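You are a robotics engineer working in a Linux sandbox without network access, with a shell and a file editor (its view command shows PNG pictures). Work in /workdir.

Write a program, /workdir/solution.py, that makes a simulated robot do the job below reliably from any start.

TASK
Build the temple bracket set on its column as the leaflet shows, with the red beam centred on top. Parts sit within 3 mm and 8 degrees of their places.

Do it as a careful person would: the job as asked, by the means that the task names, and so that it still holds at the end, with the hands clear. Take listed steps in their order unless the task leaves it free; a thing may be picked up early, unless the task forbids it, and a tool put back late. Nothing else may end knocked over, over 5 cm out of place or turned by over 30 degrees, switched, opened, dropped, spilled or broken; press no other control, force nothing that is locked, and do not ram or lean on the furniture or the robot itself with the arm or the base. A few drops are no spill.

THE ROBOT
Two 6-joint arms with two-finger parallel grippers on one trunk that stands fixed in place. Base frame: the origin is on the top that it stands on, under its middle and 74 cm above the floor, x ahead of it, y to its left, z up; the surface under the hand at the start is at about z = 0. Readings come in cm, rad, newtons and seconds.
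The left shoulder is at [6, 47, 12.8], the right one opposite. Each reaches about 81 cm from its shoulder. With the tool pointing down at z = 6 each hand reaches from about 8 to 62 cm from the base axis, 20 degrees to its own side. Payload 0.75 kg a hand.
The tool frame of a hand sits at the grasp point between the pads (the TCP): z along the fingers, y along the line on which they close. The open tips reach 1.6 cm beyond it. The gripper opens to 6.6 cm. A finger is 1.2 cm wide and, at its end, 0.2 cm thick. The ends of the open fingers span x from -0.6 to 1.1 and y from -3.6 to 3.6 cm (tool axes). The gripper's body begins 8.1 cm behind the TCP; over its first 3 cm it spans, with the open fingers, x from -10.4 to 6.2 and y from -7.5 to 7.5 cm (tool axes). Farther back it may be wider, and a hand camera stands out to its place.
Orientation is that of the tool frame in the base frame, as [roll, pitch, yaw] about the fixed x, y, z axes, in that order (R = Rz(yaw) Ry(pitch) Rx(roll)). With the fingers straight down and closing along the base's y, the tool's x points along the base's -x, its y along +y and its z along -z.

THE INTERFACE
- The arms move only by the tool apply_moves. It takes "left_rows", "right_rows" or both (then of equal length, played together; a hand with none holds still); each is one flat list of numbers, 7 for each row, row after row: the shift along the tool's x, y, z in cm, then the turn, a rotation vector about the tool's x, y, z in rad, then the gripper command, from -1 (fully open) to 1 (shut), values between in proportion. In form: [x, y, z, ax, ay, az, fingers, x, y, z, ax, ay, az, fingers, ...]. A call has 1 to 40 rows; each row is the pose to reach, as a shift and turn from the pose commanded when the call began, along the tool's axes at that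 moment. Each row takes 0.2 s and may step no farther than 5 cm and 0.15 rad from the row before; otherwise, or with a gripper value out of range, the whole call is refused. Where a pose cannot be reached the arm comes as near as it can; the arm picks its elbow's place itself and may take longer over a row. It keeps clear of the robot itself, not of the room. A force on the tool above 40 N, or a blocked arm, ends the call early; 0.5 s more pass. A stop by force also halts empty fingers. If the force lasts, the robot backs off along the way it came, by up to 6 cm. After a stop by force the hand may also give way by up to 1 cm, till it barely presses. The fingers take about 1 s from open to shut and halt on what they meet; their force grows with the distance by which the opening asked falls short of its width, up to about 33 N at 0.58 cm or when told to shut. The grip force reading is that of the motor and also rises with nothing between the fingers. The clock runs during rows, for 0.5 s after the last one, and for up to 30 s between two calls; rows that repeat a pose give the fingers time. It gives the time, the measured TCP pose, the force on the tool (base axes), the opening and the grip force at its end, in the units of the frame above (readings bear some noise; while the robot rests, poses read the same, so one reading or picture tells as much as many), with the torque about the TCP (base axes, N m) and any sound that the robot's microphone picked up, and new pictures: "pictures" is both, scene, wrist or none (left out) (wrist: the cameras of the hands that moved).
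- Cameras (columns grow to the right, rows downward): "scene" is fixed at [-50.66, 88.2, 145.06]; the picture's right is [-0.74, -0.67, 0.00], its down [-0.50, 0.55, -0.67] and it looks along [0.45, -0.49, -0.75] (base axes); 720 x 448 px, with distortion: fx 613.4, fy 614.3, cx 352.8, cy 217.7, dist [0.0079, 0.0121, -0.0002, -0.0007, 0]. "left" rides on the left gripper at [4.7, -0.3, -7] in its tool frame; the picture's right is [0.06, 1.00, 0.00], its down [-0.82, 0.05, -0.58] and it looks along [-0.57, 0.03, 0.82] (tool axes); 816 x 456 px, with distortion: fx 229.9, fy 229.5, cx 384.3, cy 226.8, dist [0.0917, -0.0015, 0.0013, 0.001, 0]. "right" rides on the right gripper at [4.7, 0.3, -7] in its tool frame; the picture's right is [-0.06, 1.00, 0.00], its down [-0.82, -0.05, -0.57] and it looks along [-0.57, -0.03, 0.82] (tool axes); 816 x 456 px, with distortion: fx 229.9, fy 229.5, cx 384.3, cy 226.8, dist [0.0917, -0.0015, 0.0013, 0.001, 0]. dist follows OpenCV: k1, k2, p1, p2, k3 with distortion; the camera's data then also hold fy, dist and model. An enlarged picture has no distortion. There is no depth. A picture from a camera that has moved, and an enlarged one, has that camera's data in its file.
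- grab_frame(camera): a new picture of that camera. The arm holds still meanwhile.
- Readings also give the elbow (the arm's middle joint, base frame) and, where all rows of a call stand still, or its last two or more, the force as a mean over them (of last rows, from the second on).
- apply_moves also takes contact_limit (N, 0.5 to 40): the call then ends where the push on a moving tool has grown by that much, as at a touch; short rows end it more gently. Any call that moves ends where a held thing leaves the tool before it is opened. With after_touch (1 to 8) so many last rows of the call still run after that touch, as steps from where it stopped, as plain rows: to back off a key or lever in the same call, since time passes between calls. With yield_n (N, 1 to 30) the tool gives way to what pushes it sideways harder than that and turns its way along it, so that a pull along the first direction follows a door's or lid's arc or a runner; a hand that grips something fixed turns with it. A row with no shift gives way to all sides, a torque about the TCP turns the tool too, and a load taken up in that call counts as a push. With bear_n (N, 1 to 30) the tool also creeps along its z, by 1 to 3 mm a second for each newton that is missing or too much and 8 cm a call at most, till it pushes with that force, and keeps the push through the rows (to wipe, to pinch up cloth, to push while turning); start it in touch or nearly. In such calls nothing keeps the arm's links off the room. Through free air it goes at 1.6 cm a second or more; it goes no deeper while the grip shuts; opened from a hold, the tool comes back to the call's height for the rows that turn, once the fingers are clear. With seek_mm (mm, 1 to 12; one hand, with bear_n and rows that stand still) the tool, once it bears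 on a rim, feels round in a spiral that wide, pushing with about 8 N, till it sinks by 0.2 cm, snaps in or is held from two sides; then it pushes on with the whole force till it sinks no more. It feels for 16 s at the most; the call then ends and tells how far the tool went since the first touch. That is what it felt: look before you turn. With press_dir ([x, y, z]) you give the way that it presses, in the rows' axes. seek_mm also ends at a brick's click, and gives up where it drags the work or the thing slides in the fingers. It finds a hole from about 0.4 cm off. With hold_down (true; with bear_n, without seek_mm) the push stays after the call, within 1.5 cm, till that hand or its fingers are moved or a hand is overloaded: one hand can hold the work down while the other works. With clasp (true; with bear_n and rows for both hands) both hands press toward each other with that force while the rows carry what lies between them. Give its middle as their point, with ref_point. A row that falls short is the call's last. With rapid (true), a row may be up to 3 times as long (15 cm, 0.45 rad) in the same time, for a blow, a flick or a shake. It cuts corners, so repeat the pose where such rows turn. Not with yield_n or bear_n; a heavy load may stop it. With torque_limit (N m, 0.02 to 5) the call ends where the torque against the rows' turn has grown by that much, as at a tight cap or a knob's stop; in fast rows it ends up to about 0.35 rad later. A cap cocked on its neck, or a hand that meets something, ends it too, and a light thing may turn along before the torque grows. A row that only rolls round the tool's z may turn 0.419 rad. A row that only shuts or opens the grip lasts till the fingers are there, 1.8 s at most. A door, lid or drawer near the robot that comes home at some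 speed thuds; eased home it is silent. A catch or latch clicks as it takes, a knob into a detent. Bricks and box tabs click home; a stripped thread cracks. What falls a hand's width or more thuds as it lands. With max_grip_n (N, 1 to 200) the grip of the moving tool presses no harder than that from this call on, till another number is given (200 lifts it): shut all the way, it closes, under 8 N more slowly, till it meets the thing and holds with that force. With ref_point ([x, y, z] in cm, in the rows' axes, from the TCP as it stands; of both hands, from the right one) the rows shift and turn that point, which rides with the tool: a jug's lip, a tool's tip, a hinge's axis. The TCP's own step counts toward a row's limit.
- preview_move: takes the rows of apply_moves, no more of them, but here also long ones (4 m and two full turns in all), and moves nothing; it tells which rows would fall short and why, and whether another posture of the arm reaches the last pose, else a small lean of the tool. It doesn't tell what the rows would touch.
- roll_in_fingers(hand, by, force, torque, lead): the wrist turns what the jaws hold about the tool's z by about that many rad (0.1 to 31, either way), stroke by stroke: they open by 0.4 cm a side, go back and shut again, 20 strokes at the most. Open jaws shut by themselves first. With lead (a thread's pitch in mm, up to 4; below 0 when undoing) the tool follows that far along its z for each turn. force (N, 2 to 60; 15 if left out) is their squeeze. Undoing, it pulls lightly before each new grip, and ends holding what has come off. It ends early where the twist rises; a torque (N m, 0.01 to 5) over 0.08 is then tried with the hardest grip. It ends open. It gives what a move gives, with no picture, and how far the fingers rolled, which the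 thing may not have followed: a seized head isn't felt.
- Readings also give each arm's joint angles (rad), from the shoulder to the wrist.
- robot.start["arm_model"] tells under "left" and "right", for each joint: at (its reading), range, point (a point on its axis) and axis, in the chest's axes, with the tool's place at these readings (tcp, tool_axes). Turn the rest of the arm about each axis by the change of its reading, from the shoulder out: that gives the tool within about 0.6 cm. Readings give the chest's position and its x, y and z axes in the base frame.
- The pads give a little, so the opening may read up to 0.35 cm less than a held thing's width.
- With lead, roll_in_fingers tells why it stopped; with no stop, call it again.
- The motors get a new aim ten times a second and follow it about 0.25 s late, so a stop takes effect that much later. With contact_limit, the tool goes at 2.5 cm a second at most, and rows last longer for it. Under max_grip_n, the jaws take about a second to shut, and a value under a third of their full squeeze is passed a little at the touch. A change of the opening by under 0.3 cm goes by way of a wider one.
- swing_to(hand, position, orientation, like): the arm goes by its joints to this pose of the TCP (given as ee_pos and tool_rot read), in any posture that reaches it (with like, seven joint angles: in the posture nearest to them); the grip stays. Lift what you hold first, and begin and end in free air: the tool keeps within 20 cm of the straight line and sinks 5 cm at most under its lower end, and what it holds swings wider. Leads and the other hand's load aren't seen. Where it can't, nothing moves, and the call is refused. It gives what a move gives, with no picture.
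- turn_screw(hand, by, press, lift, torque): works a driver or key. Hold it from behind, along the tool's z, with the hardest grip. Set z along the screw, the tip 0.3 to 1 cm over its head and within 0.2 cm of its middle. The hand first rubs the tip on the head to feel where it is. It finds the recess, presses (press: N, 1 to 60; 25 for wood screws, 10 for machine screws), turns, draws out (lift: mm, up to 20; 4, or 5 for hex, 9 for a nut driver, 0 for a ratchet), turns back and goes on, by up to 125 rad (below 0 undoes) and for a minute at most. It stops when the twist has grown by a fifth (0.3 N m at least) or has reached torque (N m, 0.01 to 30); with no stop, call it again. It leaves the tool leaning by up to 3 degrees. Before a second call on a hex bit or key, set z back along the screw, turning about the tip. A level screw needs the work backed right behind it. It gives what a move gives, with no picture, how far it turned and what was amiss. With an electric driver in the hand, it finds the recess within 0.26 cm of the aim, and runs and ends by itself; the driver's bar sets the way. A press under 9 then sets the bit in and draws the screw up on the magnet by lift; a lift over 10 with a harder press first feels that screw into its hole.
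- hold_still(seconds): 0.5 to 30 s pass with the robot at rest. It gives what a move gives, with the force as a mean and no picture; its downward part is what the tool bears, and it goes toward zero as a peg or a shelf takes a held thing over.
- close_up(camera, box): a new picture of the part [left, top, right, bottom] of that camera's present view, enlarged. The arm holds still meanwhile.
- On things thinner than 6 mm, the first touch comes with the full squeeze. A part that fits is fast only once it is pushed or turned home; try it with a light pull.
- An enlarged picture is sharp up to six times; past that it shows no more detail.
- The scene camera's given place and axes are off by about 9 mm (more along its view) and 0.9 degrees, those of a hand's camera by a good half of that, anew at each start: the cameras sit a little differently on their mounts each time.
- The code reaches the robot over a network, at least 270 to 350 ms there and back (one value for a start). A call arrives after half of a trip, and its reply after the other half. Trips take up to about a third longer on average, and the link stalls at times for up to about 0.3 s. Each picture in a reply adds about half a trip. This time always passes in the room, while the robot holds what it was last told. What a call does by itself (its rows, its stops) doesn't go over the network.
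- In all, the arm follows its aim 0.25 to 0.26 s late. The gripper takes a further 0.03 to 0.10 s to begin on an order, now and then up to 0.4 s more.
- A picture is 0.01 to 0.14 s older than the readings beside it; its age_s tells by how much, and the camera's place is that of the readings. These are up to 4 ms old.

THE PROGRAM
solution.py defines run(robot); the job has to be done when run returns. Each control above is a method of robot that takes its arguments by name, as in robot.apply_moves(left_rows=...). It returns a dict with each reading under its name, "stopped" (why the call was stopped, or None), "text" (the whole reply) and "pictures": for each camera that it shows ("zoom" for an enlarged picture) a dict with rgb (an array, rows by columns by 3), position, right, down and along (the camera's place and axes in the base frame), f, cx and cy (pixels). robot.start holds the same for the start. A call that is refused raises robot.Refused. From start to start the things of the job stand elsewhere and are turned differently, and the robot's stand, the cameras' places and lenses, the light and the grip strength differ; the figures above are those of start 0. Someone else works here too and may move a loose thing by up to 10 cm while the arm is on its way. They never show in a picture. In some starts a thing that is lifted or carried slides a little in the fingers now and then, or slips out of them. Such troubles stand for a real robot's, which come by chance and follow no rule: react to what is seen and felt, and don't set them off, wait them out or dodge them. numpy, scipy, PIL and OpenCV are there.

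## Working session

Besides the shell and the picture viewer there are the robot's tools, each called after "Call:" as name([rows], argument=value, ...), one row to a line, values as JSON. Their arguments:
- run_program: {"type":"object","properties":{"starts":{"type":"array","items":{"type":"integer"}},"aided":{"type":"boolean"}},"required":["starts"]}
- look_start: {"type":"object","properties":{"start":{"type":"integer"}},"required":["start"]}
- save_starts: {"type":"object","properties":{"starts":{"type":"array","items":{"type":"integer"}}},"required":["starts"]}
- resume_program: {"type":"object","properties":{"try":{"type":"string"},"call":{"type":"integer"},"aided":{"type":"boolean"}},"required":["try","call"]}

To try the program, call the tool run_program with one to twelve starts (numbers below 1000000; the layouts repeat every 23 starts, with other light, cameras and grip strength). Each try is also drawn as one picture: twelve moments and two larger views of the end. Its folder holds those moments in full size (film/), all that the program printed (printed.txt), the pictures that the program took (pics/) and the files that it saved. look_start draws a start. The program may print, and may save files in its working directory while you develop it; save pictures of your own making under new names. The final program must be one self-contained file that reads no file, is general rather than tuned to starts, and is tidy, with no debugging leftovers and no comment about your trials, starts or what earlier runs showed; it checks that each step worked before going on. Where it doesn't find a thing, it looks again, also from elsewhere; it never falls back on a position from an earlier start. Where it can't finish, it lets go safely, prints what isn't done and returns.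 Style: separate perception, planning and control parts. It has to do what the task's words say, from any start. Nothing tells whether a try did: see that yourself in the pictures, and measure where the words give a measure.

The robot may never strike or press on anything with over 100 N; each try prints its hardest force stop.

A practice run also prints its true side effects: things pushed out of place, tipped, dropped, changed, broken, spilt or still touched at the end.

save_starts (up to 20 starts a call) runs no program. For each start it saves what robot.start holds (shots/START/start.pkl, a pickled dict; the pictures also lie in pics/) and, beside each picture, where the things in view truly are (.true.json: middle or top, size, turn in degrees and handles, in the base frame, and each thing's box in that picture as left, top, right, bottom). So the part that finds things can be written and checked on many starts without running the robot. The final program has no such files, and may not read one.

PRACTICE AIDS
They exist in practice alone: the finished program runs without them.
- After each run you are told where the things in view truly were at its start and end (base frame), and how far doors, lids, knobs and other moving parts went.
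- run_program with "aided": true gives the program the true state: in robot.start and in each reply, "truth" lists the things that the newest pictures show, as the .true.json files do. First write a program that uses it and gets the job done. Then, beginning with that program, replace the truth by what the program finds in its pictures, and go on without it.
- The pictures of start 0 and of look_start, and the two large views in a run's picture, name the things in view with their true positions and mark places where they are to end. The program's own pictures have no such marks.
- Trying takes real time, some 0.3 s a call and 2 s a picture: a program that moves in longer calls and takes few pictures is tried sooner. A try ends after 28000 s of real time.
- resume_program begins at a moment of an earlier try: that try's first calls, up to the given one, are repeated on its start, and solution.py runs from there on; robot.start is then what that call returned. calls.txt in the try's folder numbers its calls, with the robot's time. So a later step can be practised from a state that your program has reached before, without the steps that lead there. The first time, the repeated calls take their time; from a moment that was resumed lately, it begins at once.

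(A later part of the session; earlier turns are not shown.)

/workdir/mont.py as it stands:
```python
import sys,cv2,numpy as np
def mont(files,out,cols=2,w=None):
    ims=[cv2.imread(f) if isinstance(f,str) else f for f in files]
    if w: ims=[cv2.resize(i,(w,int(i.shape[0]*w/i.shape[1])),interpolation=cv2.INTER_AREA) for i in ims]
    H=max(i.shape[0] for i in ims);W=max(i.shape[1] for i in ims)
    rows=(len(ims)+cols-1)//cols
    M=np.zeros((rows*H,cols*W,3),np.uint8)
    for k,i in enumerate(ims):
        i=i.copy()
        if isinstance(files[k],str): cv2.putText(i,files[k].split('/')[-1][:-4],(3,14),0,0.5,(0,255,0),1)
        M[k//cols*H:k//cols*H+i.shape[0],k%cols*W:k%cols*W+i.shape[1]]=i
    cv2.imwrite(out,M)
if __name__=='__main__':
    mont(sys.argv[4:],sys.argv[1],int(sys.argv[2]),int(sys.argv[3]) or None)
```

```bash
cd /workdir; cat src/i_watch.py src/h_arm.py
```

```text
# ======================================================================
# Perception: keeping track of the bench
# ======================================================================

NEEDED = {kind: sum(step.kind is kind for step in STEPS) for kind in KINDS}
BENCH_LOW, BENCH_HIGH = np.array([0.0, -84.0]), np.array([76.0, 42.0])

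# Likely errors along and about a part's own axes.
UNKNOWN_SEAT = np.array([0.25, 0.12, 0.45, 0.04, 0.06, 0.05])
SIDE_VIEW = np.array([0.6, 0.6, 0.3, 0.012, 0.012, 0.05])
TILTED = np.array([0.2, 0.2, 0.2, 0.03, 0.03, 0.02])
ASKEW = np.array([0.4, 0.4, 0.4, 0.15, 0.1, 0.1])
ASTRAY = np.array([0.6, 0.6, 0.3, 0.02, 0.02, 0.02])

# How far a held part is likely to shift about the pads, and how far it may slip, in the tool's axes.
IN_GRIP = np.array([0.06, 0.04, 0.05, 0.012, 0.025, 0.012])
SLIPPED = np.array([0.5, 0.1, 0.4, 0.03, 0.15, 0.04])


def play_of(kind):
    """How far a part can shift once it is built in."""
    if kind is LARGE_BLOCK:
        return np.array([0.03, 0.03, 0.01, 0.006, 0.006, 0.02])
    if kind is SMALL_BLOCK:
        return np.array([0.03, 0.03, 0.015, 0.006, 0.006, 0.04])
    return np.array([0.08, 0.04, 0.015, 0.008, 0.008, 0.012])


class Bench:
    """What stands where, as the cameras show it."""

    def __init__(self, robot, arms):
        self.robot, self.arms = robot, arms
        lens = robot.start["pictures"]["scene"]
        self.scene = Body(None, camera_pose(lens))
        self.scene_view = Picture(lens, self.scene)
        self.loose, self.built, self.room = [], [], []
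        self.glimpsed = {}  # parts that may be there, each with how sure it is
        self.left_end = 10.0
        self.side_camera = None  # the scene camera, swinging about the column
        self.side_view = None  # its latest picture

    def fixed(self):
        """What must not be touched. Left of the kit, the bench is taken to be full of other things."""
        self.left_end = max([self.left_end] + [part.corners[:, 1].max() for part in self.loose])
        return [TABLE, MAST, *BASES, Body(CLUTTER, pose((0, self.left_end, 0))), *self.room, *self.built]

    def unbuilt(self):
        return [kind for kind in KINDS if any(step.kind is kind for step in STEPS[len(self.built):])]

    def missing(self):
        present = [part.kind for part in self.loose + self.built + [arm.held for arm in self.arms if arm.held]]
        return [kind for kind in KINDS for _ in range(present.count(kind), NEEDED[kind])]

    def vacant(self, part):
        """Whether a part could lie there: on the bench, short of its cluttered end, and not in another one."""
        on_bench = (BENCH_LOW - 3 < part.middle[:2]).all() and (part.middle[:2] < BENCH_HIGH - 5).all()
        return on_bench and not any(overlap(part, other) for other in self.loose + self.built)

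    def suspects(self):
        """Glimpses that may be missing parts, the likeliest first."""
        missing = self.missing()
        return distinct({part: sureness for part, sureness in self.glimpsed.items()
                         if part.kind in missing and self.vacant(part)}, 0.18)

    def scene_picture(self, points, camera=None):
        pixels = np.clip(self.scene_view.project(np.array(points)), 0, self.scene_view.size)
        return enlarged(self.robot, "scene", camera or self.scene, [*pixels.min(0), *pixels.max(0)])

    def robot_bodies(self):
        return [MAST, *BASES, *(body for arm in self.arms for body in arm.bodies())]

    def survey(self):
        """Looks the bench over with the scene camera."""
        self.glimpsed = {}
        covers = self.robot_bodies() + self.built + self.room[:1]
        for first in np.linspace(BENCH_LOW[1], BENCH_HIGH[1] - 42, 4):
            picture = self.scene_picture(cuboid((BENCH_LOW[0], BENCH_HIGH[0]), (first, first + 42), [0]))
            low, high = (BENCH_LOW[0] - 4, first - 8), (BENCH_HIGH[0], first + 50)
            self.glimpsed |= find_parts(picture, self.unbuilt(), low, high, covers=covers)

    def adopt(self, part):
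        may_have_fallen = self.built and part.middle[1] < self.left_end + 4
        if part.kind in self.missing() and self.vacant(part) and (may_have_fallen or not fallen(part.pose)):
            self.loose.append(part)

    def forget(self, part):
        if part in self.loose:
            self.loose.remove(part)

    def measure_room(self):
        """Finds the leaflet, the wall behind it and the wall to the right."""
        picture = self.scene_picture(cuboid((20, 75), (-90, 30), [0]))
        leaflet = find_leaflet(picture)
        nearest = min([SHOULDER["right"][1] - 9] + [part.corners[:, 1].min() - 1.5 for part in self.loose])
        self.room = [leaflet, Body(WALL, pose((leaflet.pose[0, 3] + LEAFLET_DEPTH, 0, 0))), find_wall(picture, nearest)]

    def recentre(self, arm):
        """Shifts all that the scene camera has placed so that it agrees with an arm's readings."""
        shift = -arm.error[:3] * (1, 1, 0)
        for body in {self.scene, arm.tool, *self.loose, *self.glimpsed}:
            body.local = shifted(body.local, shift)
        arm.errors_seen.clear()
        arm.confirm()

    def calibrate(self, arm):
        """Finds where the hand's camera sits, from the outline of the fingers."""
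        freedom = {arm.camera: np.array([0.3, 0.3, 0.5, 0.005, 0.005, 0.005])}
        matches = best_fit([arm.look(0.2, 0.75)], arm.fingers, freedom, tries=250, enough=1)
        return all(match.holds(0.75) for match in matches.values())

    def scan(self, arm, centre, radius, reach=2.5, sought=None):
        """Looks for parts around a place with a hand's camera. Those that lie within reach of where
        they were known to be tell where the hand is. A sought part that is not there is given up."""
        picture = arm.look(0, 0.75)
        covers = arm.fingers + self.built
        doubt = np.array([0, 0, 0.6, 0.04, 0.04, 0])
        found = find_parts(picture, self.unbuilt(), centre[:2] - radius, centre[:2] + radius, doubt, covers,
                           [sought] if sought else [])
        self.glimpsed |= {Part(part.kind, part.pose): sureness for part, sureness in found.items()}
        known = {part: old for part in found for old in self.loose if part.kind is old.kind and apart(part, old) < reach}
        parts = distinct({part: sureness + 0.25 * (part in known) for part, sureness in found.items()}, 0.8)
        if parts:
            freedom = {part: in_own_axes(part.pose, SLIDE) for part in parts}
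            freedom[arm.tool] = np.array([0.05, 0.05, 0.5, 0.035, 0.035, 0.005])
            matches = best_fit([picture], parts, freedom, covers, tries=4)
            parts = [part for part in parts if matches[part].holds()]
        pairs = {}
        for part, old in sorted(itertools.product(parts, self.loose), key=lambda pair: apart(*pair)):
            if part.kind is old.kind and apart(part, old) < reach and part not in pairs and old not in pairs.values():
                pairs[part] = old
        unmoved = {part: old for part, old in pairs.items() if length(turn_between(part, old)[:2]) < 0.1}
        if unmoved:
            register([arm.tool, *parts], unmoved)
            arm.confirm()
        if sought and sought not in pairs.values():
            self.forget(sought)
        for part, old in pairs.items():
            old.local = nearest_alike(old.kind, part.pose, old.pose)
        for part in parts:
            self.adopt(part)
        return bool(pairs)

    def rummage(self, arm, kind, centre):
        """Looks around a point for a part that leans on others or lies on top of them."""
        picture, known = arm.look(), self.built + self.loose
        best_fit([picture], known, {arm.tool: np.maximum(arm.doubt, TILTED)}, arm.fingers)
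        for part in distinct(find_askew(picture, kind, centre, arm.fingers + known), 0.85):
            part.askew = True
            self.adopt(part)

    def sight(self, arm, part):
        """Finds the hand's pose over a part that it is about to take."""
        if part.rides_on(self.built[0]):
            return self.sight_structure(arm, part, play_of(part.kind), UNKNOWN_SEAT)
        others = [other for other in self.loose if other is not part and apart(other, part) < 14]
        picture, covers = arm.look(), self.robot_bodies() + self.built
        freedom = {arm.tool: np.maximum(arm.doubt, TILTED / 2) * (2 if part.parent else 1), part: ASKEW * part.askew}
        before = {node: node.local for node in freedom}
        for widening in (1, 2):
            best_fit([picture], [part], {node: sigma * widening for node, sigma in freedom.items()}, covers, 8)
            if fit([picture], [part], {node: sigma / 2 for node, sigma in freedom.items()}, covers + others)[part].holds():
                arm.confirm()
                return True
            restore(before)
        return False

    def sight_held(self, arm):
        """Finds the held part's pose in the hand."""
        part = arm.held
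        play, wide_play = grip_plays(part)
        return settle([arm.look()], [part], {part: play}, {part: (wide_play, [part])}, arm.fingers)[part].holds(0.5)

    def side_picture(self, bodies):
        """A picture of the structure from the scene camera, whose pose is fitted to the bodies."""
        column = self.built[0].pose
        if not self.side_camera:
            self.side_camera = Body(None, self.scene.local)
            self.side_camera.attach(Body(None, column))
        self.side_view = self.scene_picture(carry(column, round_taper([(9, 0), (13, 21)])), self.side_camera)
        pivot = self.side_camera.parent
        settle([self.side_view], bodies, {pivot: SIDE_VIEW / 6}, {pivot: (SIDE_VIEW, self.built)}, self.robot_bodies())
        return self.side_view

    def tipped_since(self, side_view, held):
        return movement(side_view, self.side_view, self.built[2:], self.robot_bodies() + [held]) > 0.95

    def sight_structure(self, arm, part, play, wide_play):
        """Finds the hand's pose at the structure, and that of a part on or over it, from above and from the side."""
        bodies, pictures = [*self.built, part], [arm.look()]
        freedom = {arm.tool: arm.doubt, **{old: play_of(old.kind) for old in self.built[1:]}, part: play}
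        before = {node: node.local for node in freedom}
        for doubt in (np.maximum(arm.doubt, TILTED), ASTRAY, ASTRAY):
            matches = settle(pictures, bodies, freedom, {arm.tool: (doubt, self.built)}, arm.fingers)
            if overall([matches[old] for old in self.built]).holds(0.55):
                break
            restore(before)
        else:
            self.find_structure()
            return False
        pictures.append(self.side_picture(bodies))
        freedom |= {self.side_camera.parent: SIDE_VIEW / 6, arm.tool: np.minimum(arm.doubt, TILTED / 3)}
        matches = settle(pictures, bodies, freedom, {part: (wide_play, [part])}, self.robot_bodies())
        arm.confirm()
        return matches[part].holds(0.5)

    def find_structure(self):
        """Finds the structure with the scene camera, in case it has been moved."""
        column, covers = self.built[0], self.robot_bodies()
        picture, before = self.scene_picture(carry(column.pose, round_taper([(19, 0), (22, 20)]))), column.local
        matches = settle([picture], self.built, {column: 2 * SLIDE}, {}, covers)
        for _ in range(150):
            if overall(matches.values()).holds(0.7, 40):
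                break
            column.local = before @ upright(*RANDOM.uniform(-11, 11, 2), 0, RANDOM.normal(0, 0.3))
            fit([picture], self.built, {column: 4 * SLIDE}, covers)
            matches = fit([picture], self.built, {column: SLIDE}, covers)
        if not overall(matches.values()).holds(0.7, 40) or unlikeness(column.local, before) < 1:
            column.local = before
        else:
            self.side_camera = None


def grip_plays(part):
    """How far a held part is likely to have shifted, and how far it may have slipped."""
    lengthwise = np.array([0.2 * (part.kind is BEAM), 0, 0, 0, 0, 0])  # its ends are out of sight when it is taken
    return in_own_axes(part.local, IN_GRIP) + lengthwise, in_own_axes(part.local, SLIPPED)


def apart(first, second):
    return length((first.middle - second.middle)[:2])


def turn_between(first, second):
    return difference(second.pose, nearest_alike(first.kind, first.pose, second.pose))[3:]


def register(bodies, pairs):
    """Turns and shifts bodies together so that the new poses in the pairs agree with the old ones."""
    turns = np.array([turn_between(new, old)[2] for new, old in pairs.items()])
    turns = turns[np.abs(turns) < 0.15]
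    change = upright(0, 0, 0, np.median(turns) if turns.size else 0)
    change[:2, 3] = np.median([old.middle - carry(change, new.middle) for new, old in pairs.items()], axis=0)[:2]
    for body in bodies:
        body.local = change @ body.local


# ======================================================================
# Control: one arm
# ======================================================================


class Setback(Exception):
    """Something did not go as planned; the job goes on from what is seen then."""


def camera_pose(data):
    axes = np.array([data["right"], data["down"], data["along"]]).T
    return pose(data["position"], Rotation.from_matrix(axes).as_matrix())


def enlarged(robot, name, camera, box):
    reply = robot.close_up(camera=name, box=[float(edge) for edge in box])
    return Picture(reply["pictures"]["zoom"], camera)


class Arm:
    """Moves one hand. It works in true poses, which pictures keep apart from the read ones.

    Friction holds each joint until its command leads by a certain angle, so commands are given
    that lead, and joints that are to stay are commanded to the middle of that dead band.
    """

    def __init__(self, robot, side):
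        self.robot, self.side = robot, side
        self.command = self.reading = self.pose_in(robot.start)
        self.tool = Body(HAND_SHAPE, self.reading)
        lens = robot.start["pictures"][side]
        self.camera = Body(None, inverse(self.reading) @ camera_pose(lens), self.tool)
        self.full_view = Picture(lens, self.camera)
        self.fingers = [Body(shape, parent=self.tool) for shape in FINGERS.values()]
        self.width = FULL_OPENING
        self.slack = np.zeros(6)  # how far each joint's dead band lies off its model
        self.travelled = 100.0  # since the hand's pose was last seen
        self.errors_seen = []
        self.held = None
        self.take_in(robot.start)

    def pose_in(self, reply):
        """The hand's pose from the joint angles, which are read with less noise than the pose itself."""
        return tool_at(self.side, np.delete(reply[f"{self.side}_joint angles"], 2) * JOINT_SIGNS[self.side])

    def take_in(self, reply):
        error, before = self.error, self.reading
        self.reading = self.pose_in(reply)
        self.tool.local = moved(self.reading, error)
        self.travelled += length(difference(self.reading, before) * (1, 1, 1, 15, 15, 15))
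        self.opening = reply[f"{self.side}_opening"]
        for side, finger in zip(FINGERS, self.fingers):
            finger.local = pose((0, side * self.opening / 2, 0))

    @property
    def error(self):
        return difference(self.tool.local, self.reading)

    @property
    def joints(self):
        return joints_for(self.side, self.reading)

    @property
    def doubt(self):
        """The likely error of the hand's pose."""
        return np.repeat([min(0.05 + 0.025 * self.travelled, 0.6), min(0.004 + 0.0015 * self.travelled, 0.03)], 3)

    def confirm(self):
        """Notes that a picture has just shown where the hand is."""
        self.travelled = 0.0
        self.errors_seen.append((self.reading, self.error))

    def expect_error_at(self, target):
        """Takes on the error last seen in poses like this one."""
        if self.errors_seen:
            poses, errors = zip(*self.errors_seen)
            unlike = np.array([length(difference(target, seen) * (1, 1, 1, 8, 8, 3)) for seen in poses])
            weights = np.exp((unlike.min() - unlike) / 4) * np.linspace(0.1, 1, len(poses))
            self.tool.local = moved(self.reading, np.average(errors, axis=0, weights=weights))

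    def reading_for(self, target):
        return moved(target, -self.error)

    def bodies(self):
        return [self.tool, *self.fingers, *link_bodies(self.side, self.joints)]

    def outline_points(self):
        points = [finger_points(max(self.opening, self.width)), HAND_POINTS]
        if self.held:
            points.append(carry(self.held.local, grid(zip(self.held.shape.low, self.held.shape.high), 3.3)))
        return np.concatenate(points)

    def grasp(self):
        return Grasp(inverse(self.held.local), self.opening, 0, True)

    def holds_sideways(self):
        return abs(self.held.local[1, 2]) > 0.7

    def look(self, top=0.0, bottom=0.66):
        """A picture of a band of the hand camera's view."""
        width, height = self.full_view.size
        half = (bottom - top) * width / 2
        middle = np.clip(self.full_view.centre[0], half, width - half)
        return enlarged(self.robot, self.side, self.camera,
                        [middle - half, top * height, middle + half, bottom * height])

    def lead(self, joints, way):
        """How far the command must lead each joint to move it that way, or to leave it (way 0)."""
        reach = UPPER_ARM * np.sin(joints[1] + BEND) + FOREARM * np.sin(joints[1] + joints[2])
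        band = np.array([2.7, max(0.42 * reach, 9), 7, 4.3, 4.7, 3]) / 1000
        return self.slack + band * (way - np.array([0, 1.15, 0.9, 0, 0, 0]))

    def rows(self, commands):
        grip = 1 - 2 * self.width / FULL_OPENING
        return {f"{self.side}_rows": [float(value) for command in commands
                                      for value in (*offset_from(command, self.command), grip)]}

    def refuses(self, target):
        """Whether the robot would keep the hand from a pose, as being too near to its base."""
        reading = shifted(self.reading_for(target), 0.02 * (SHOULDER[self.side] - target[:3, 3]) * (1, 1, 0))
        if clearance(carry(reading, np.r_[finger_points(FULL_OPENING), HAND_POINTS]), BERTHS).min() > 1:
            return False
        path = densify(np.array([self.joints, joints_for(self.side, reading)]), 0.3)
        return "fall short" in self.robot.preview_move(**self.rows(links(self.side, path)[2]))["text"]

    def conclude(self, reply, command):
        self.command = command
        self.take_in(reply)
        if reply["stopped"]:
            self.command = self.reading
            raise Setback(f"the {self.side} arm was stopped: {reply['stopped']}")

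    def send(self, commands):
        for first in range(0, len(commands), 40):
            batch = commands[first:first + 40]
            reply = self.robot.apply_moves(**self.rows(batch))
            self.conclude(reply, batch[-1])
            if "out of reach" in reply["text"]:  # the commanded pose is then unknown
                self.swing(self.joints + self.lead(self.joints, 0))

    def swing(self, joints):
        aim = tool_at(self.side, joints)
        self.conclude(self.robot.swing_to(hand=self.side, position=aim[:3, 3].tolist(),
                                          orientation=Rotation.from_matrix(aim[:3, :3]).as_euler("xyz").tolist(),
                                          like=np.insert(joints * JOINT_SIGNS[self.side], 2, 0).tolist()), aim)

    def turn_joints(self, turn):
        """A move of a few millimetres. Going by the joints lands far more exactly than rows do."""
        before, way = self.joints, np.sign(turn)
        aim = before + turn + self.lead(before, way)
        try:
            self.swing(aim)
        except self.robot.Refused:
            return self.send(list(links(self.side, densify(np.array([joints_for(self.side, self.command), aim]), 0.03))[2]))
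        shortfall = before + turn - self.joints
        followed = ((self.joints - before) * way > 0.002) | (shortfall * way >= 0)
        self.slack += np.clip(0.2 * shortfall * followed, -0.001, 0.001)

    def follow(self, path, pace):
        """Goes along rows of joint angles at the given number of cm a row."""
        aims = [joints_for(self.side, self.command)]
        for start, end in zip(path, path[1:]):
            way = np.clip((end - start) / 0.002, -1, 1)
            aims += [start + self.lead(start, way), end + self.lead(end, way)]
        commands = [self.command]
        for leg in (aims[:2], aims[1:]):
            poses = links(self.side, densify(np.array(leg), 0.006))[2]
            for here, following in zip(poses, poses[1:]):
                step = difference(following, commands[-1])
                if length(step[:3]) > pace or length(step[3:]) > 0.14:
                    commands.append(here)
            commands.append(poses[-1])
        self.send(commands[1:])

    def slide_to(self, target, pace=1.5):
        """Moves the hand straight to a pose."""
        step = difference(self.reading_for(target), self.reading)
        shares = np.linspace(0, 1, int(length(step[:3]) / 3) + 2)
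        path = [joints_for(self.side, moved(self.reading, share * step)) for share in shares]
        if np.abs(np.diff(path, axis=0)).max() > 1.5:
            raise Setback(f"the {self.side} wrist is at its limit")
        self.follow(np.maximum(path, (-4, -4, BEND + 0.12, -4, -4, -4)), pace)

    def travel_to(self, target, obstacles):
        self.expect_error_at(target)
        path = find_path(self, joints_for(self.side, self.reading_for(target)), obstacles + BERTHS)
        if path is None:
            raise Setback(f"no free way for the {self.side} arm")
        self.follow(path, 4.5)
        if length(target[:3, 3] - self.tool.pose[:3, 3]) > 2.5:
            raise Setback(f"the {self.side} arm fell short")

    def fine_turn(self, target, point, tolerance):
        """The turn of the joints toward a target, judged at a point in the tool's frame. Each joint
        that moves lands a little at random, so only those move that do more good than harm."""
        poses = links(self.side, self.joints + 1e-4 * np.eye(7, 6, -1))[2] @ pose(point)
        slopes = np.array([difference(other, poses[0]) for other in poses[1:]]).T / 1e-4
        scatter = np.c_[np.linalg.pinv(slopes) * np.repeat([0.025, 0.001], 3), 0.0006 * np.eye(6)]
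        wanted = difference(target @ pose(point), self.tool.pose @ pose(point)) / tolerance
        options = []
        for chosen in itertools.product((0, 1), repeat=6):
            effect = slopes * chosen / tolerance[:, None]
            turn = np.linalg.solve(effect.T @ effect + 300 * np.eye(6), effect.T @ wanted)
            options.append((((effect @ turn - wanted) ** 2).sum() + 300 * turn @ turn + ((effect @ scatter) ** 2).sum(), turn))
        return min(options, key=lambda option: option[0])[1]

    def nudge(self, target, point, tolerance, tries=1):
        """Closes in on a target. Joints swing in arcs, so a longer way is gone in pieces."""
        for _ in range(tries + 12):
            turn = self.fine_turn(target, point, tolerance)
            if not tries or not turn.any():
                break
            pieces = np.ceil(np.abs(turn).max() / 0.07)
            self.turn_joints(turn / pieces)
            tries -= pieces == 1

    def shoulder_turn(self, rise):
        return -rise / ((self.tool.pose[:3, 3] - SHOULDER[self.side]) @ rot_z(self.joints[0])[:, 0])

    def heave(self, rise):
        """Lifts or lowers the hand by the shoulder alone, so that it cannot stray sideways."""
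        self.turn_joints(self.shoulder_turn(rise) * np.eye(6)[1])

    def heaved(self, frame, rise):
        """Where a frame that rides on the hand gets to by a heave."""
        turn = rot(rot_z(self.joints[0])[:, 1] * self.shoulder_turn(rise))
        return pose(SHOULDER[self.side], turn) @ shifted(frame, -SHOULDER[self.side])

    def set_fingers(self, width):
        self.width = min(width, FULL_OPENING)
        self.send([self.command])
```

```bash
cd /workdir; cat dev.py; cat st.py; cat lg.py; cat mk.sh; cat ed.py
```

```text
"""dev helpers: loads the production sources"""
import glob,json,pickle,time,sys,os
for _f in sorted(glob.glob('/workdir/src/*.py')): exec(compile(open(_f).read(),_f,'exec'))
from mont import mont
from plot_layouts import load
np.set_printoptions(precision=2,suppress=True,linewidth=170)
NAMES={'stone-footed column':COLUMN,'large bearing block':LARGE_BLOCK,'small bearing block':SMALL_BLOCK,'short reddish arm':SHORT_REDDISH,'short black arm':SHORT_BLACK,'long reddish arm':LONG_REDDISH,'long black arm':LONG_BLACK,'eave beam':BEAM}
def true_parts(s): return [Part(NAMES[t['name']],upright(*t['centre'][:2],0,np.radians(t['yaw']))) for t in load(s%23) if t['name'] in NAMES]
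def campose(p): return pose(p['position'],Rotation.from_matrix(np.array([p['right'],p['down'],p['along']]).T).as_matrix())
def loaddata(f):
    d=json.load(open(f[:-3]+'json'));d['rgb']=cv2.imread(f)[...,::-1];return d
def loadpic(f):
    d=loaddata(f);return Picture(d,Body(None,campose(d)))
def draw(pic,bodies,covers=(),k=1,spacing=4,gamma=.75):
    im=np.ascontiguousarray((255*(pic.rgb[...,::-1]/255.)**gamma).astype(np.uint8))
    im=cv2.resize(im,None,fx=k,fy=k,interpolation=cv2.INTER_CUBIC)
    if bodies:
        o=Outline(pic,bodies,spacing,covers);off,w=o.candidates(5);ok=(w*(abs(off)<1.5)).max(1)>.15
        for p,c,g in zip((o.pixels+.5)*k-.5,o.contrast,ok): cv2.circle(im,(int(p[0]*16),int(p[1]*16)),13,((0,255,0) if c else (255,160,0)) if g else ((255,0,255) if c else (200,0,0)),-1,cv2.LINE_AA,4)
    return im
import io
class _U(pickle.Unpickler):
    def persistent_load(s,p):
        if p[0] in('rgb','robot'): return None
        o=globals()[p[0]]
        return o if len(p)==1 else (o[p[1]].shape if p[0]=='KINDS' else o[p[1]])
    def find_class(s,m,n): return globals()[n] if n in globals() and not m.startswith(('numpy','scipy','builtins')) else super().find_class(m,n)
class Run:
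    def __init__(s,name):
        s.dir=glob.glob(f'/workdir/runs/{name}')[0];s.D=pickle.load(open(s.dir+'/dev.pkl','rb'))
        s.files=sorted(glob.glob(s.dir+'/pics/*zoom.png'),key=lambda f:int(os.path.basename(f).split('_')[0]))
    def fill(s,p): p.rgb=cv2.imread(s.files[p.number])[...,::-1].astype(np.float32);return p
    def fit(s,i,post=1):
        a,k=_U(io.BytesIO(s.D['fits'][i][post])).load();[s.fill(p) for p in a[0]];return a,k
    def find(s,i):
        a,k,r=_U(io.BytesIO(s.D['pics'][i])).load();s.fill(a[0]);return a,k,r
    def state(s,c): return _U(io.BytesIO(s.D['states'][c])).load()
class Refused(Exception): pass
class Replay:
    """robot that hands out the logged pictures"""
    Refused=Refused
    def __init__(s,run,n): s.run,s.n=run,n
    def close_up(s,camera,box):
        s.n+=1;return {'pictures':{'zoom':loaddata(s.run.files[s.n-1])}}
def sight(R,i):
    c,n,b=R.D['sights'][i];bench,a=_U(io.BytesIO(b)).load();bench.robot=Replay(R,n);return c,n,bench,a
def events(R):
    """log lines with the index of the last sight before them"""
    k=-1;out=[]
    for l in open(R.dir+'/log.txt'):
        if '   off [' in l: k+=1
        elif any(w in l for w in('LINEUP','DELIB','DIP','INSERT','INSPECT')): out.append((k,l.split(None,2)[2].strip()))
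    return out
def blocked_cases(R):
    E=events(R)
    for i,(k,l) in enumerate(E):
        if l.startswith('DELIB'):
            j=E[i+2][0];yield 'blocked',j-2,j-1
            j=E[i+3][0];yield 'in',j-1,j
def findargs(R,i):
    a,k,r=R.find(i);d=dict(doubt=0.,covers=(),hints=());d.update(zip('picture kinds low high doubt covers hints'.split(),a));d.update(k);return d
import sys,glob,re
for d in sorted(glob.glob('/workdir/runs/'+sys.argv[1]+'*')):
    o=[]
    for l in open(d+'/log.txt'):
        w=l.split()
        if 'Error' in l: o.append(l.strip())
        if len(w)<3: continue
        k=w[2]
        if k=='INSERT': o.append(w[3]+w[4][0])
        elif k=='DIP': o[-1]+='+' if w[4]=='True' else '-'
        elif k=='SETDOWN': o.append('sd')
        elif k=='HANDOVER': o.append('HO')
        elif k=='LOOK': o.append('L')
        elif k.startswith('ASKEW'): o.append('A%s(%s)'%(k[5:],w[6] if len(w)>6 else ''))
        elif k=='DROP': o.append('DROP')
        elif k=='TAKE' and (m:=re.search(r'tilt (\d+)',l)) and int(m[1])>3: o.append('T'+m[1])
        elif k in('REFUSED','ANCHOR'): o.append(k.lower())
        elif k=='END': o.append('END %s %s cpu%s'%(w[0],w[1],w[4]))
        elif k=='SETBACK':
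            t=' '.join(w[3:])
            if 'on purpose' in t or ('left the' in t and o[-1]=='DROP'): continue
            for a,b in[('left the tool','SLIP'),('force on','FORCE'),('not where','moved'),('its seat','unclear'),('to be seen','unseen'),('under the hand','nosight'),('squarely','unsquare'),('get around','noaround'),('cannot be','notake'),('sit right','notright')]:
                if a in t: t=b
            o.append('[%s %s]'%(w[1],t[:60]))
    print(d[14:],re.sub(r'L( L)+',lambda m:'L%d'%m[0].count('L'),' '.join(o)))
"""lg.py run from_regex n [flags: m=matches s=slip e=err t=take details]"""
import sys,re,glob
d=glob.glob('/workdir/runs/'+sys.argv[1])[0];F=sys.argv[4] if len(sys.argv)>4 else '';n=int(sys.argv[3]);on=0;fit=''
for l in open(d+'/log.txt'):
    on=on or re.search(sys.argv[2],l)
    if not on: continue
    w=l.split()
    if len(w)>2 and re.match(r'fit\d',w[2]): fit='#'+w[2][3:]+(' '+' '.join(w[5:-1]) if 'm' in F else '');continue
    l=' '.join(w[1:])
    if 't' not in F and re.search(r'sight|find\d|opening',l): continue
    if ' off ' in l or ' sight ' in l:
        l=l.split(' ',1)[1].replace('off ','')+' '+fit
        if 'e' not in F: l=re.sub(r'err \[.*?\] ','',l)
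        if 's' not in F: l=re.sub(r'slip \[.*?\] ','',l)
    print(re.sub(r'(?<![\d])0\.','.',l)[:230]);n-=1
    if n<=0: break
#!/bin/bash
cd /workdir; cat src/*.py > solution.py; if [ "$1" != final ]; then cat devlayer.py $1 >> solution.py; fi; python3 -c "import solution" && wc -l solution.py
import glob
def rep(f,a,b,n=1):
    f=glob.glob(f'/workdir/src/{f}_*.py')[0] if len(f)==1 else f
    s=open(f).read();assert s.count(a)>=1,('missing',f,a[:60]);assert n!=1 or s.count(a)==1,('many',f,a[:60]);open(f,'w').write(s.replace(a,b))
def sec(f,a,z,b):
    """replace from a up to (not including) z; z=None: to the end"""
    f=glob.glob(f'/workdir/src/{f}_*.py')[0] if len(f)==1 else f
    s=open(f).read();assert s.count(a)==1,('start',s.count(a),a[:60]);i=s.index(a);j=len(s) if z is None else s.index(z,i+1);open(f,'w').write(s[:i]+b+s[j:])
```

```bash
cd /workdir; cat t_plan.py; cat t_mock.py; cat src/e_room.py; cat devlayer.py
```

```text
from dev import *
R=pickle.load(open('rooms.pkl','rb'))
class Fake:
    def __init__(s,n): s.start=pickle.load(open(f'shots/{n}/start.pkl','rb'))
def bg(t): return clearance(carry(t,np.r_[finger_points(6.6),HAND_POINTS]),BERTHS).min()
Arm.refuses=lambda s,t:bg(t)<-1.2
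def desc(m):
    g=m.grasp.tool;lean=np.degrees(np.arcsin(g[2,0]));roll=np.degrees(length(difference(m.tool,g)[3:]))
    return '%s%s%.0f'%(m.arm.side[0].upper(),'>' if m.spot is not None else ':',m.cost)+('/%.0f'%lean if abs(lean)>1 else '')+('r%.0f'%roll if roll>1 else '')+('b%.1f'%bg(m.part.pose@m.tool) if bg(m.part.pose@m.tool)<1 else '')+('e' if m.part.kind is SMALL_BLOCK and abs(g[0,1])>.5 else '')
for s in map(int,sys.argv[1:]):
    arms=[Arm(Fake(s),side) for side in SIDES];P=true_parts(s);built=[P[0]];loose=P[1:];assert P[0].kind is COLUMN
    w,b,l=R[s];w=w.copy();w[1,3]=min(w[1,3],-59)
    half=22;stand=Body(Shape([Solid([(back,y,z) for back,z in[(0,0),(16,26.5),(19.5,0)] for y in(-half,half)])]),l)
    fixed=[TABLE,MAST,*BASES,Body(block((0,30),(-150,150),(-1,150)),w),stand,Body(block((0,30),(-150,150),(-1,150)),pose((l[0,3]+19.5,0,0)))]
    fixed.append(Body(CLUTTER,pose((0,max([10]+[carry(p.pose,p.shape.corners)[:,1].max() for p in loose]),0))))
    o=[];t=time.process_time()
    for step in STEPS[1:]:
        seat=seat_of(step,built)
        for k in range(3):
            m=Planner(arms,fixed+built,loose,step,seat).plan([p for p in loose if p.kind is step.kind],0)
            o.append(desc(m))
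            if m.spot is None: break
            m.part.local=m.spot
        loose.remove(m.part);m.part.local=seat;built.append(m.part);o.append('|')
    print(s,'%.0fs'%(time.process_time()-t),' '.join(o),flush=True)
"""control-flow smoke test: belief = truth, dead-band arm"""
from dev import *
ROOMS=pickle.load(open('rooms.pkl','rb'))
class Mock:
    Refused=Refused
    def __init__(s,n):
        s.n=n;s.start=pickle.load(open(f'shots/{n}/start.pkl','rb'));s.r=dict(s.start);s.calls=0
    def apply_moves(s,**k):
        (key,rows),=k.items();side=key[:-5];arm=s.B.arms[SIDES.index(side)];rows=np.reshape(rows,(-1,7));s.calls+=1
        assert len(rows)<=40
        P=[np.eye(4)]+[moved(np.eye(4),r[:6]) for r in rows];q=arm.joints
        for a,b in zip(P,P[1:]):
            d=difference(b,a);assert length(d[:3])<=5 and length(d[3:])<=.15,d
            c=joints_for(side,arm.command@b);q=np.clip(q,c-arm.lead(q,1)+arm.slack,c-arm.lead(q,-1)+arm.slack)
        q=q+RANDOM.normal(0,.0006,6)
        s.r[side+'_joint angles']=np.insert(q*((-1,1,1,-1,1,-1) if side=='left' else 1),2,0)
        w=(1-rows[-1,6])*3.3;s.r[side+'_opening']=w if w>0 else (arm.opening if arm.held else s.width-.05)
        s.r.update(stopped=None,text='');return s.r
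    def swing_to(s,hand,position,orientation,like):
        arm=s.B.arms[SIDES.index(hand)];s.calls+=1;q=arm.joints
        c=joints_for(hand,moved(pose(position,Rotation.from_euler('xyz',orientation).as_matrix()),RANDOM.normal(0,1,6)*np.repeat([.035,.0015],3)))
        q=np.clip(q,c-arm.lead(q,1)+arm.slack,c-arm.lead(q,-1)+arm.slack)
        s.r[hand+'_joint angles']=np.insert(q*JOINT_SIGNS[hand],2,0);s.r.update(stopped=None,text='');return s.r
    def preview_move(s,**k): return {'text':'ok'}
def setup(n,change=None):
    m=Mock(n);B=m.B=Builder(m);b=B.bench;P=true_parts(n)
    if change: change(P)
    w,_,l=ROOMS[n];w=w.copy();w[1,3]=min(w[1,3],-59)
    b.room=[Body(block((0,30),(-150,150),(-1,150)),w),Body(Shape([Solid([(back,y,z) for back,z in[(0,0),(16,26.5),(19.5,0)] for y in(-22,22)])]),l)]
    def survey(*a,**k): b.loose+=[p for p in P if p not in b.loose+b.built]
    b.survey=survey;b.rummage=lambda *a:None
    for f in 'measure_room calibrate scan sight sight_held sight_structure find_structure'.split(): setattr(b,f,lambda *a,**k:True)
    b.tipped_since=lambda *a:False
    close=B.close_on
    def close_on(mv): m.width=mv.grasp.width;close(mv)
    B.close_on=close_on;return m,B,b,P
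def play(n):
    m,B,b,P=setup(n);t=time.process_time();B.build();print(n,'built',len(b.built),'calls',m.calls,'%.0fs'%(time.process_time()-t))
if __name__=='__main__':
    for n in sys.argv[1:]: play(int(n))
# ======================================================================
# Perception: the room
# ======================================================================

LEAFLET_WIDTH, LEAFLET_DEPTH = 42, 19.5
WALL = block((0, 30), (-150, 150), (-1, 150))
CLUTTER = block((22, 70), (3, 80), (0, 13))


def line_contrast(picture, heading, levels, along, most_slant):
    """For lines on the table at several levels along a heading, and at several slants
    (in degrees): the step in colour over each line, at each point along it."""
    slants = np.radians(np.arange(-most_slant, most_slant + 0.1, 0.5))
    image = np.log(cv2.GaussianBlur(picture.rgb, (0, 0), 0.8) + 10)
    steps = []
    for slant in slants:
        level = levels[:, None] + np.tan(slant) * (along - along.mean())
        points = np.stack(np.broadcast_arrays(level, along, 0.0), -1)
        beyond, before = (picture.project((points + (shift, 0, 0)) @ rot_z(heading).T) for shift in (0.5, -0.5))
        steps.append((read_pixels(image, beyond) - read_pixels(image, before)) * picture.holds(beyond)[..., None])
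    return slants, np.array(steps)


def find_wall(picture, nearest):
    """The wall to the right. If none shows, it is taken to be as near as it may be."""
    levels, along = np.arange(-nearest, 95, CELL), np.arange(20, 70)
    slants, steps = line_contrast(picture, -np.pi / 2, levels, along, 2.5)
    scores = np.quantile(length(median_filter(steps, (1, 1, 11, 1))), 0.4, axis=-1)
    best = scores.max(0)
    clear = (best == maximum_filter1d(best, 13)) & (best > max(0.6 * best.max(), 0.06))
    first = np.argmax(clear)
    slant = slants[scores[:, first].argmax()] * clear.any()
    return Body(WALL, upright(along.mean(), -levels[first], 0, -np.pi / 2 - slant))


def find_leaflet(picture):
    """The leaflet's stand, from the bright edge at its foot."""
    levels, along = np.arange(44, 66, CELL), np.arange(-70, 40)
    slants, steps = line_contrast(picture, 0, levels, along, 7)
    scores = uniform_filter1d(np.clip(steps.min(-1), 0, 0.7), LEAFLET_WIDTH, mode="constant")
    slant, level, middle = np.unravel_index(scores.argmax(), scores.shape)
    x = levels[level] + np.tan(slants[slant]) * (along[middle] - along.mean())
    half = LEAFLET_WIDTH / 2 + 1
    stand = [(back, y, z) for back, z in [(0, 0), (16, 26.5), (LEAFLET_DEPTH, 0)] for y in (-half, half)]
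    return Body(Shape([Solid(stand, PRINT)]), upright(x, along[middle] - 0.5, 0, -slants[slant]))




# ---------------- dev layer (never in the final program) ----------------
import pickle, time, traceback, io, os
_L=open('log.txt','w');_S={'t':0,'n':0,'fits':[],'calls':0,'pics':[],'B':None}
def _log(*a): _L.write('%6.1f c%d '%(_S['t'],_S['calls'])+' '.join(map(str,a))+'\n');_L.flush()
def _v(v): return '['+' '.join('%.2f'%x for x in v[:3])+'|'+' '.join('%.1f'%np.degrees(x) for x in v[3:])+']'
def _nm(b): return ''.join(w[0] for w in b.kind.name.split()) if hasattr(b,'kind') else 'x'
_SH={id(o):(n,) for n,o in list(globals().items()) if isinstance(o,(Shape,Kind)) or (isinstance(o,type) and o.__module__==Body.__module__)}
_SH.update({id(k.shape):('KINDS',i) for i,k in enumerate(KINDS)});_SH.update({id(v):('FINGERS',k) for k,v in FINGERS.items()})
class _P(pickle.Pickler):
    def persistent_id(s,o):
        if id(o) in _SH: return _SH[id(o)]
        if isinstance(o,np.ndarray) and o.size>100000: return ('rgb',)
        if isinstance(o,_Robot): return ('robot',)
def _dump(o):
    b=io.BytesIO();_P(b).dump(o);return b.getvalue()
class _Robot:
    def __init__(s,r): s.r=r;s.start=r.start;s.Refused=r.Refused
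    def __getattr__(s,n):
        def f(**k):
            try: r=getattr(s.r,n)(**k)
            except s.Refused as e: _log('REFUSED',n,e);raise
            if 'out of reach' in r['text'] and n!='preview_move': _log('ANCHOR')
            _S['calls']+=1;_S['t']=r.get('t',_S['t'])
            if r.get('stopped') or 'ound' in r['text']: _log('REPLY',r.get('stopped'),[l for l in r['text'].split('\n') if 'ound' in l])
            if r.get('truth'): _S['truth']=r['truth']
            return r
        return f
def _wrap(owner,name,after=None,before=None):
    f=owner[name] if isinstance(owner,dict) else getattr(owner,name)
    def g(*a,**k):
        if before: before(*a,**k)
        r=f(*a,**k)
        if after: after(r,*a,**k)
        return r
    owner.__setitem__(name,g) if isinstance(owner,dict) else setattr(owner,name,g)
def _pic(r,robot,name,*a): r.number=_S['n'];r.name=name;_S['n']+=1
_wrap(globals(),'enlarged',_pic)
def _bf0(*a,**k): _S['pre']=_dump((a,k));_S['t0']=time.process_time()
def _bf1(r,*a,**k):
    _log(' fit%d'%len(_S['fits']),'p',*[p.number for p in a[0]],' '.join('%s %d:%.2f'%(_nm(b),m.samples,m.border) for b,m in r.items() if m.samples or b is a[1][-1]),'%.1fs'%(time.process_time()-_S['t0']))
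    _S['fits'].append((_S['pre'],_dump((a,k))))
_wrap(globals(),'best_fit',_bf1,_bf0)
def _fp(r,*a,**k):
    _log(' find%d'%len(_S['pics']),'p',a[0].number,'; '.join('%s %.2f (%.1f %.1f %.0f t%.0f)'%(_nm(p),s,*p.pose[:2,3],np.degrees(yaw_of(p.pose)),np.degrees(tilt_of(p.pose))) for p in distinct(r,.55) for s in [r[p]]));_S['pics'].append(_dump((a,k,r)))
_wrap(globals(),'find_parts',_fp)
def _ss(r,s,arm,part,*a,**k):
    st=STEPS[min(len(s.built),len(STEPS)-1)];seat=seat_of(st,s.built)
    o=min((offset_from(part.pose,f) for f in alike_poses(part.kind,seat)),key=lambda o:abs(o[5]))
    _log('   off',_v(o),'err',_v(arm.error),*(('slip',_v(difference(part.local,part.expected))) if arm.held else ()))
_wrap(Bench,'sight_structure',_ss)
_wrap(Bench,'sight',lambda r,s,arm,part:_log('   sight',r,'tool',_v(offset_from(arm.tool.pose,part.pose@_S['move'].tool)),'err',_v(arm.error)))
_wrap(Bench,'measure_room',lambda r,s:_log('room',[b.pose[:2,3].round(1).tolist() for b in s.room[:3]],len(s.room)))
def _tk(s,m):
    _S['move']=m;g=m.grasp.tool
    _log('TAKE',m.arm.side,_nm(m.part),m.part.pose[:3,3].round(1),'tilt %.0f'%np.degrees(tilt_of(m.part.pose)),'cost %.1f lean %.0f roll %.0f at'%(m.cost,np.degrees(np.arcsin(g[2,0])),np.degrees(length(difference(m.tool,g)[3:]))),carry(g,PAD).round(1),'spot',None if m.spot is None else m.spot[:2,3])
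_wrap(Builder,'take',lambda r,s,m:_log('  opening',m.arm.opening),_tk)
_wrap(Builder,'insert',None,lambda s,arm,step,*a:_log('INSERT',STEPS.index(step),arm.side))
_wrap(Builder,'set_down',None,lambda s,arm,*a:_log('SETDOWN',arm.side))
_wrap(Builder,'inspect',lambda r,s,arm,step:_log('INSPECT',STEPS.index(step),True,_v(offset_from(s.bench.built[-1].pose,s.bench.built[0].pose@step.place))))
_wrap(Joining,'line_up',None,lambda s,l,p:_log('LINEUP %.2f'%l,p))
_wrap(Builder,'hand_over',None,lambda s,arm,*a:_log('HANDOVER',arm.side))
_wrap(Joining,'dips_past',lambda r,s,l:_log('DIP %.2f'%l,r))
_wrap(Lapping,'slide_to_cheek',lambda r,s:_log('SLID',_v(s.offset())))
_wrap(Builder,'advance',None,lambda s,*a:_S.setdefault('states',{}).__setitem__(_S['calls'],_dump(s)))
_wrap(Arm,'turn_joints',lambda r,s,t:_S.setdefault('moves',[]).append(dict(c=_S['calls'],side=s.side,before=_S['jb'],after=s.joints,cmd=joints_for(s.side,s.command),turn=t,way=np.sign(t),slack=s.slack.copy(),held=_nm(s.held))),lambda s,t:_S.__setitem__('jb',s.joints))
_wrap(Bench,'sight_structure',None,lambda s,*a:_S.setdefault('sights',[]).append((_S['calls'],_S['n'],_dump((s,a)))))
_wrap(Arm,'confirm',lambda r,s:_S.setdefault('seen',[]).append(dict(c=_S['calls'],side=s.side,joints=s.joints,err=s.error,held=bool(s.held))))
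_wrap(Setback,'__init__',None,lambda s,*a:_log('SETBACK',*a))
_run=run
def run(robot):
    try: _run(_Robot(robot))
    except Exception: _log(traceback.format_exc());print(traceback.format_exc()[-900:])
    finally:
        _log('END cpu %.0f'%time.process_time());pickle.dump({k:_S.get(k) for k in('fits','pics','states','moves','seen','sights')},open('dev.pkl','wb'))
def _fa(r,*a):
    _log('ASKEW%d'%len(_S['pics']),'p',a[0].number,_nm(Part(a[1],np.eye(4))),'; '.join('%.2f %s t%.0f'%(s,p.middle.round(1),np.degrees(tilt_of(p.pose))) for p,s in r.items()));_S['pics'].append(_dump((a,{},r)))
_wrap(globals(),'find_askew',_fa)
_wrap(Builder,'look_at',None,lambda s,p:_log('LOOK',p.round(1),[_nm(Part(k,np.eye(4))) for k in s.bench.missing()]))
```

```bash
cd /workdir; export OMP_NUM_THREADS=1 OPENBLAS_NUM_THREADS=1; python3 st.py 026; grep -n "room" runs/026_start27/log.txt runs/025_start27/log.txt; grep TAKE runs/026_start27/log.txt | tail -14; grep TAKE runs/025_start27/log.txt; python3 t_plan.py 4; ls runs/026_start27 runs/026_start27/film
```

```text
026_start27 L4 1r DROP L T180 sd T85 [c68 moved] L T90 [c78 moved] L T90 [c88 moved] L T90 [c98 moved] L T90 [c108 moved] L T90 [c118 moved] L T90 sd 1r+ sd [c213 moved] L 2r+ [c273 nosight] [c275 moved] L sd [c297 SLIP] L T90 HO T44 sd 3r++ 4r DROP L T64 sd 4r+ 5r+ 6r+ 7r+ sd 8r+ 9r DROP L A96(0.96) T91 HO T49 sd 9r++ 10r+ 11r DROP L 11r [c994 SLIP] L T90 sd 11r+ [c1079 notake] L [c1097 notake] L [c1115 notake] L [c1134 notake] L [c1153 notake] L [c1172 notake] L [c1190 notake] L [c1209 notake] L [c1227 notake] L [c1245 notake] END 1771.0 c1246 cpu439
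026_start35 L10 1r DROP L A19(0.86) T156 sd 1r+ 2l+ 3l DROP L A29() L2 T90 HO T45 sd 3r++ 4r+ [c372 moved] L 5r DROP L A46(0.46) L A48() L A50(0.53) L T64 sd 5r+ 6r+ 7r DROP L 7r+ [c613 nosight] [c615 moved] L 8l DROP L 8l+ 9r++ 10r+ 11r+ 12r [c867 unclear] 12r-+ 13r+ END 1548.0 c994 cpu322
026_start39 [c2 the left camera does not show the fingers clearly] L4 1r+ 2l DROP L T90 HO T46 sd 2r+ 3r DROP L T90 HO T45 sd 3r++ 4r+ 5r DROP L 5r+ 6r DROP L 6r+ 7r+ 8r+ sd 9r++ 10r+ 11r+ 12r+ 13r+ END 1120.6 c842 cpu153
026_start40 L2 [c18 moved] 1l [c35 unclear] 1l+ 2l DROP L A14(0.24) L10 [c107 unseen] L8 A37(0.28) L9 [c153 unseen] L8 A59(0.08) L9 [c199 unseen] L8 A81(0.42) L9 [c247 unseen] L8 A103(0.25) L10 [c295 unseen] L10 A128(0.30) L8 [c345 unseen] L10 A151(0.16) L8 [c395 unseen] L8 A172(0.27) L10 [c443 unseen] L8 A195(0.17) L9 [c489 unseen] END 1465.2 c490 cpu649
026_start41 L3 1r DROP L T180 sd T85 sd 1r+ 2r DROP L T90 HO T43 sd 2r+ 3r++ 4r DROP L T64 [c401 notake] L T64 [c452 notake] L T64 sd 4r-+ 5r+ 6r+ 7r DROP L T90 sd 7r+ sd 8r+ sd 9r++ 10r+ 11r+ sd 12r+ 13r DROP L T90 HO T47 sd 13r+ END 1553.8 c1178 cpu194
026_start43 L4 1r+ 2r+ 3r++ 4r+ 5r+ 6r+ 7r+ 8r+ sd 9r++ [c489 nosight] [c491 moved] 10r+ 11r DROP L T90 sd 11r+ 12r+ T90 [c670 moved] L 13r+ END 930.9 c728 cpu118
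runs/026_start27/log.txt:3:   5.9 c5 room [[54.8, -20.5], [74.3, 0.0], [44.5, -64.8]] 3
runs/026_start27/log.txt:11:  31.4 c12 room [[53.8, -22.5], [73.3, 0.0], [44.5, -67.6]] 3
runs/026_start27/log.txt:21:  46.3 c19 room [[53.8, -22.5], [73.3, 0.0], [44.5, -67.5]] 3
runs/025_start27/log.txt:7:   4.0 c9 room [[44.5, -64.9], [54.8, -20.5], [74.3, 0.0]] 3
runs/025_start27/log.txt:10:  24.9 c12 room [[44.5, -67.2], [53.8, -22.5], [73.3, 0.0]] 3
runs/025_start27/log.txt:37:  82.7 c42 room [[44.5, -67.2], [53.8, -22.5], [73.3, 0.0]] 3
runs/025_start27/log.txt:40: 103.2 c45 room [[44.5, -67.2], [53.8, -22.5], [73.2, 0.0]] 3
runs/025_start27/log.txt:68: 162.7 c75 room [[44.5, -67.4], [53.8, -22.5], [73.3, 0.0]] 3
runs/025_start27/log.txt:71: 185.2 c78 room [[44.5, -67.5], [53.8, -22.5], [73.2, 0.0]] 3
runs/025_start27/log.txt:99: 251.4 c108 room [[44.5, -67.4], [53.8, -22.5], [73.3, 0.0]] 3
runs/025_start27/log.txt:102: 276.1 c111 room [[44.5, -67.3], [53.8, -20.5], [73.3, 0.0]] 3
runs/025_start27/log.txt:130: 341.1 c141 room [[44.5, -67.4], [53.8, -22.5], [73.3, 0.0]] 3
runs/025_start27/log.txt:133: 364.1 c144 room [[44.5, -67.7], [53.8, -23.5], [73.3, 0.0]] 3
runs/025_start27/log.txt:161: 427.5 c174 room [[44.5, -67.7], [53.8, -23.5], [73.3, 0.0]] 3
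runs/025_start27/log.txt:164: 451.4 c177 room [[44.5, -67.6], [53.9, -23.5], [73.4, 0.0]] 3
runs/025_start27/log.txt:192: 508.4 c207 room [[44.5, -67.5], [53.8, -23.5], [73.3, 0.0]] 3
runs/025_start27/log.txt:195: 529.4 c210 room [[44.5, -67.6], [53.9, -23.5], [73.4, 0.0]] 3
runs/025_start27/log.txt:223: 590.4 c240 room [[44.5, -67.6], [53.8, -23.5], [73.3, 0.0]] 3
runs/025_start27/log.txt:226: 611.2 c243 room [[44.5, -67.7], [53.9, -23.5], [73.4, 0.0]] 3
runs/025_start27/log.txt:254: 672.9 c273 room [[44.5, -67.8], [53.8, -23.5], [73.3, 0.0]] 3
runs/025_start27/log.txt:257: 696.8 c276 room [[44.5, -67.8], [53.9, -23.5], [73.4, 0.0]] 3
runs/025_start27/log.txt:285: 761.5 c306 room [[44.5, -67.8], [53.8, -23.5], [73.3, 0.0]] 3
runs/025_start27/log.txt:288: 785.6 c309 room [[44.5, -67.9], [53.8, -23.5], [73.3, 0.0]] 3
1468.9 c945 TAKE right sb [ 20.2 -38.5  -0. ] tilt 0 cost 15.4 lean -40 roll 0 at [0.  0.  1.6] spot None
1511.8 c978 TAKE right sb [ 22.  -35.1  -0. ] tilt 0 cost 12.8 lean 20 roll 0 at [0.  0.  1.6] spot None
1546.4 c1002 TAKE right sb [ 36.5 -38.5   1.6] tilt 90 cost 21.4 lean 65 roll 0 at [0.  0.  1.2] spot None
1588.8 c1034 TAKE right sb [ 17.7 -12.7  -0. ] tilt 0 cost 10.7 lean -20 roll 0 at [0.  0.  1.6] spot None
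1634.2 c1079 TAKE right sb [ 14.8 -59.3  -0. ] tilt 0 cost 112.0 lean 10 roll 10 at [0.  0.  1.6] spot None
1650.4 c1097 TAKE right sb [ 14.3 -59.6   0. ] tilt 0 cost 113.0 lean 10 roll 10 at [0.  0.  1.6] spot None
1664.5 c1115 TAKE right sb [ 14.4 -59.5  -0. ] tilt 0 cost 114.1 lean 10 roll 10 at [0.  0.  1.6] spot None
1678.2 c1134 TAKE right sb [ 14.2 -59.4  -0. ] tilt 0 cost 114.9 lean 10 roll 10 at [0.  0.  1.6] spot None
1692.6 c1153 TAKE right sb [ 14.6 -59.4  -0. ] tilt 0 cost 114.5 lean 10 roll 10 at [0.  0.  1.6] spot None
1706.4 c1172 TAKE right sb [ 14.4 -59.3   0. ] tilt 0 cost 114.3 lean 10 roll 10 at [0.  0.  1.6] spot None
1721.9 c1190 TAKE right sb [ 14.2 -59.6   0. ] tilt 0 cost 114.8 lean 10 roll 10 at [0.  0.  1.6] spot None
1736.3 c1209 TAKE right sb [ 14.5 -59.3  -0. ] tilt 0 cost 116.7 lean 10 roll 10 at [0.  0.  1.6] spot None
1750.4 c1227 TAKE right sb [ 14.5 -59.7  -0. ] tilt 0 cost 113.3 lean 10 roll 10 at [0.  0.  1.6] spot None
1764.1 c1245 TAKE right sb [ 14.5 -59.6  -0. ] tilt 0 cost 118.6 lean -10 roll 0 at [0. 0. 1.] spot None
4 6s R:0/-30 | L>5/20 R:0 | L>4/10 R:0 | R:3/-20 | R:4/-20 | R:7/-10 | R:10/-10 | L>4/10 R:0 | R:0 | R:10/-10 | R:16/-30b-0.7 | R>16b-0.1e R:0/-20 | R:0 |
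runs/026_start27:
calls.txt
dev.pkl
film
film.png
log.txt
pics
printed.txt
solution.py

runs/026_start27/film:
00_0s.png
01_58s.png
02_101s.png
03_183s.png
04_264s.png
05_424s.png
06_589s.png
07_846s.png
08_992s.png
09_1222s.png
10_1439s.png
11_1771s.png
```

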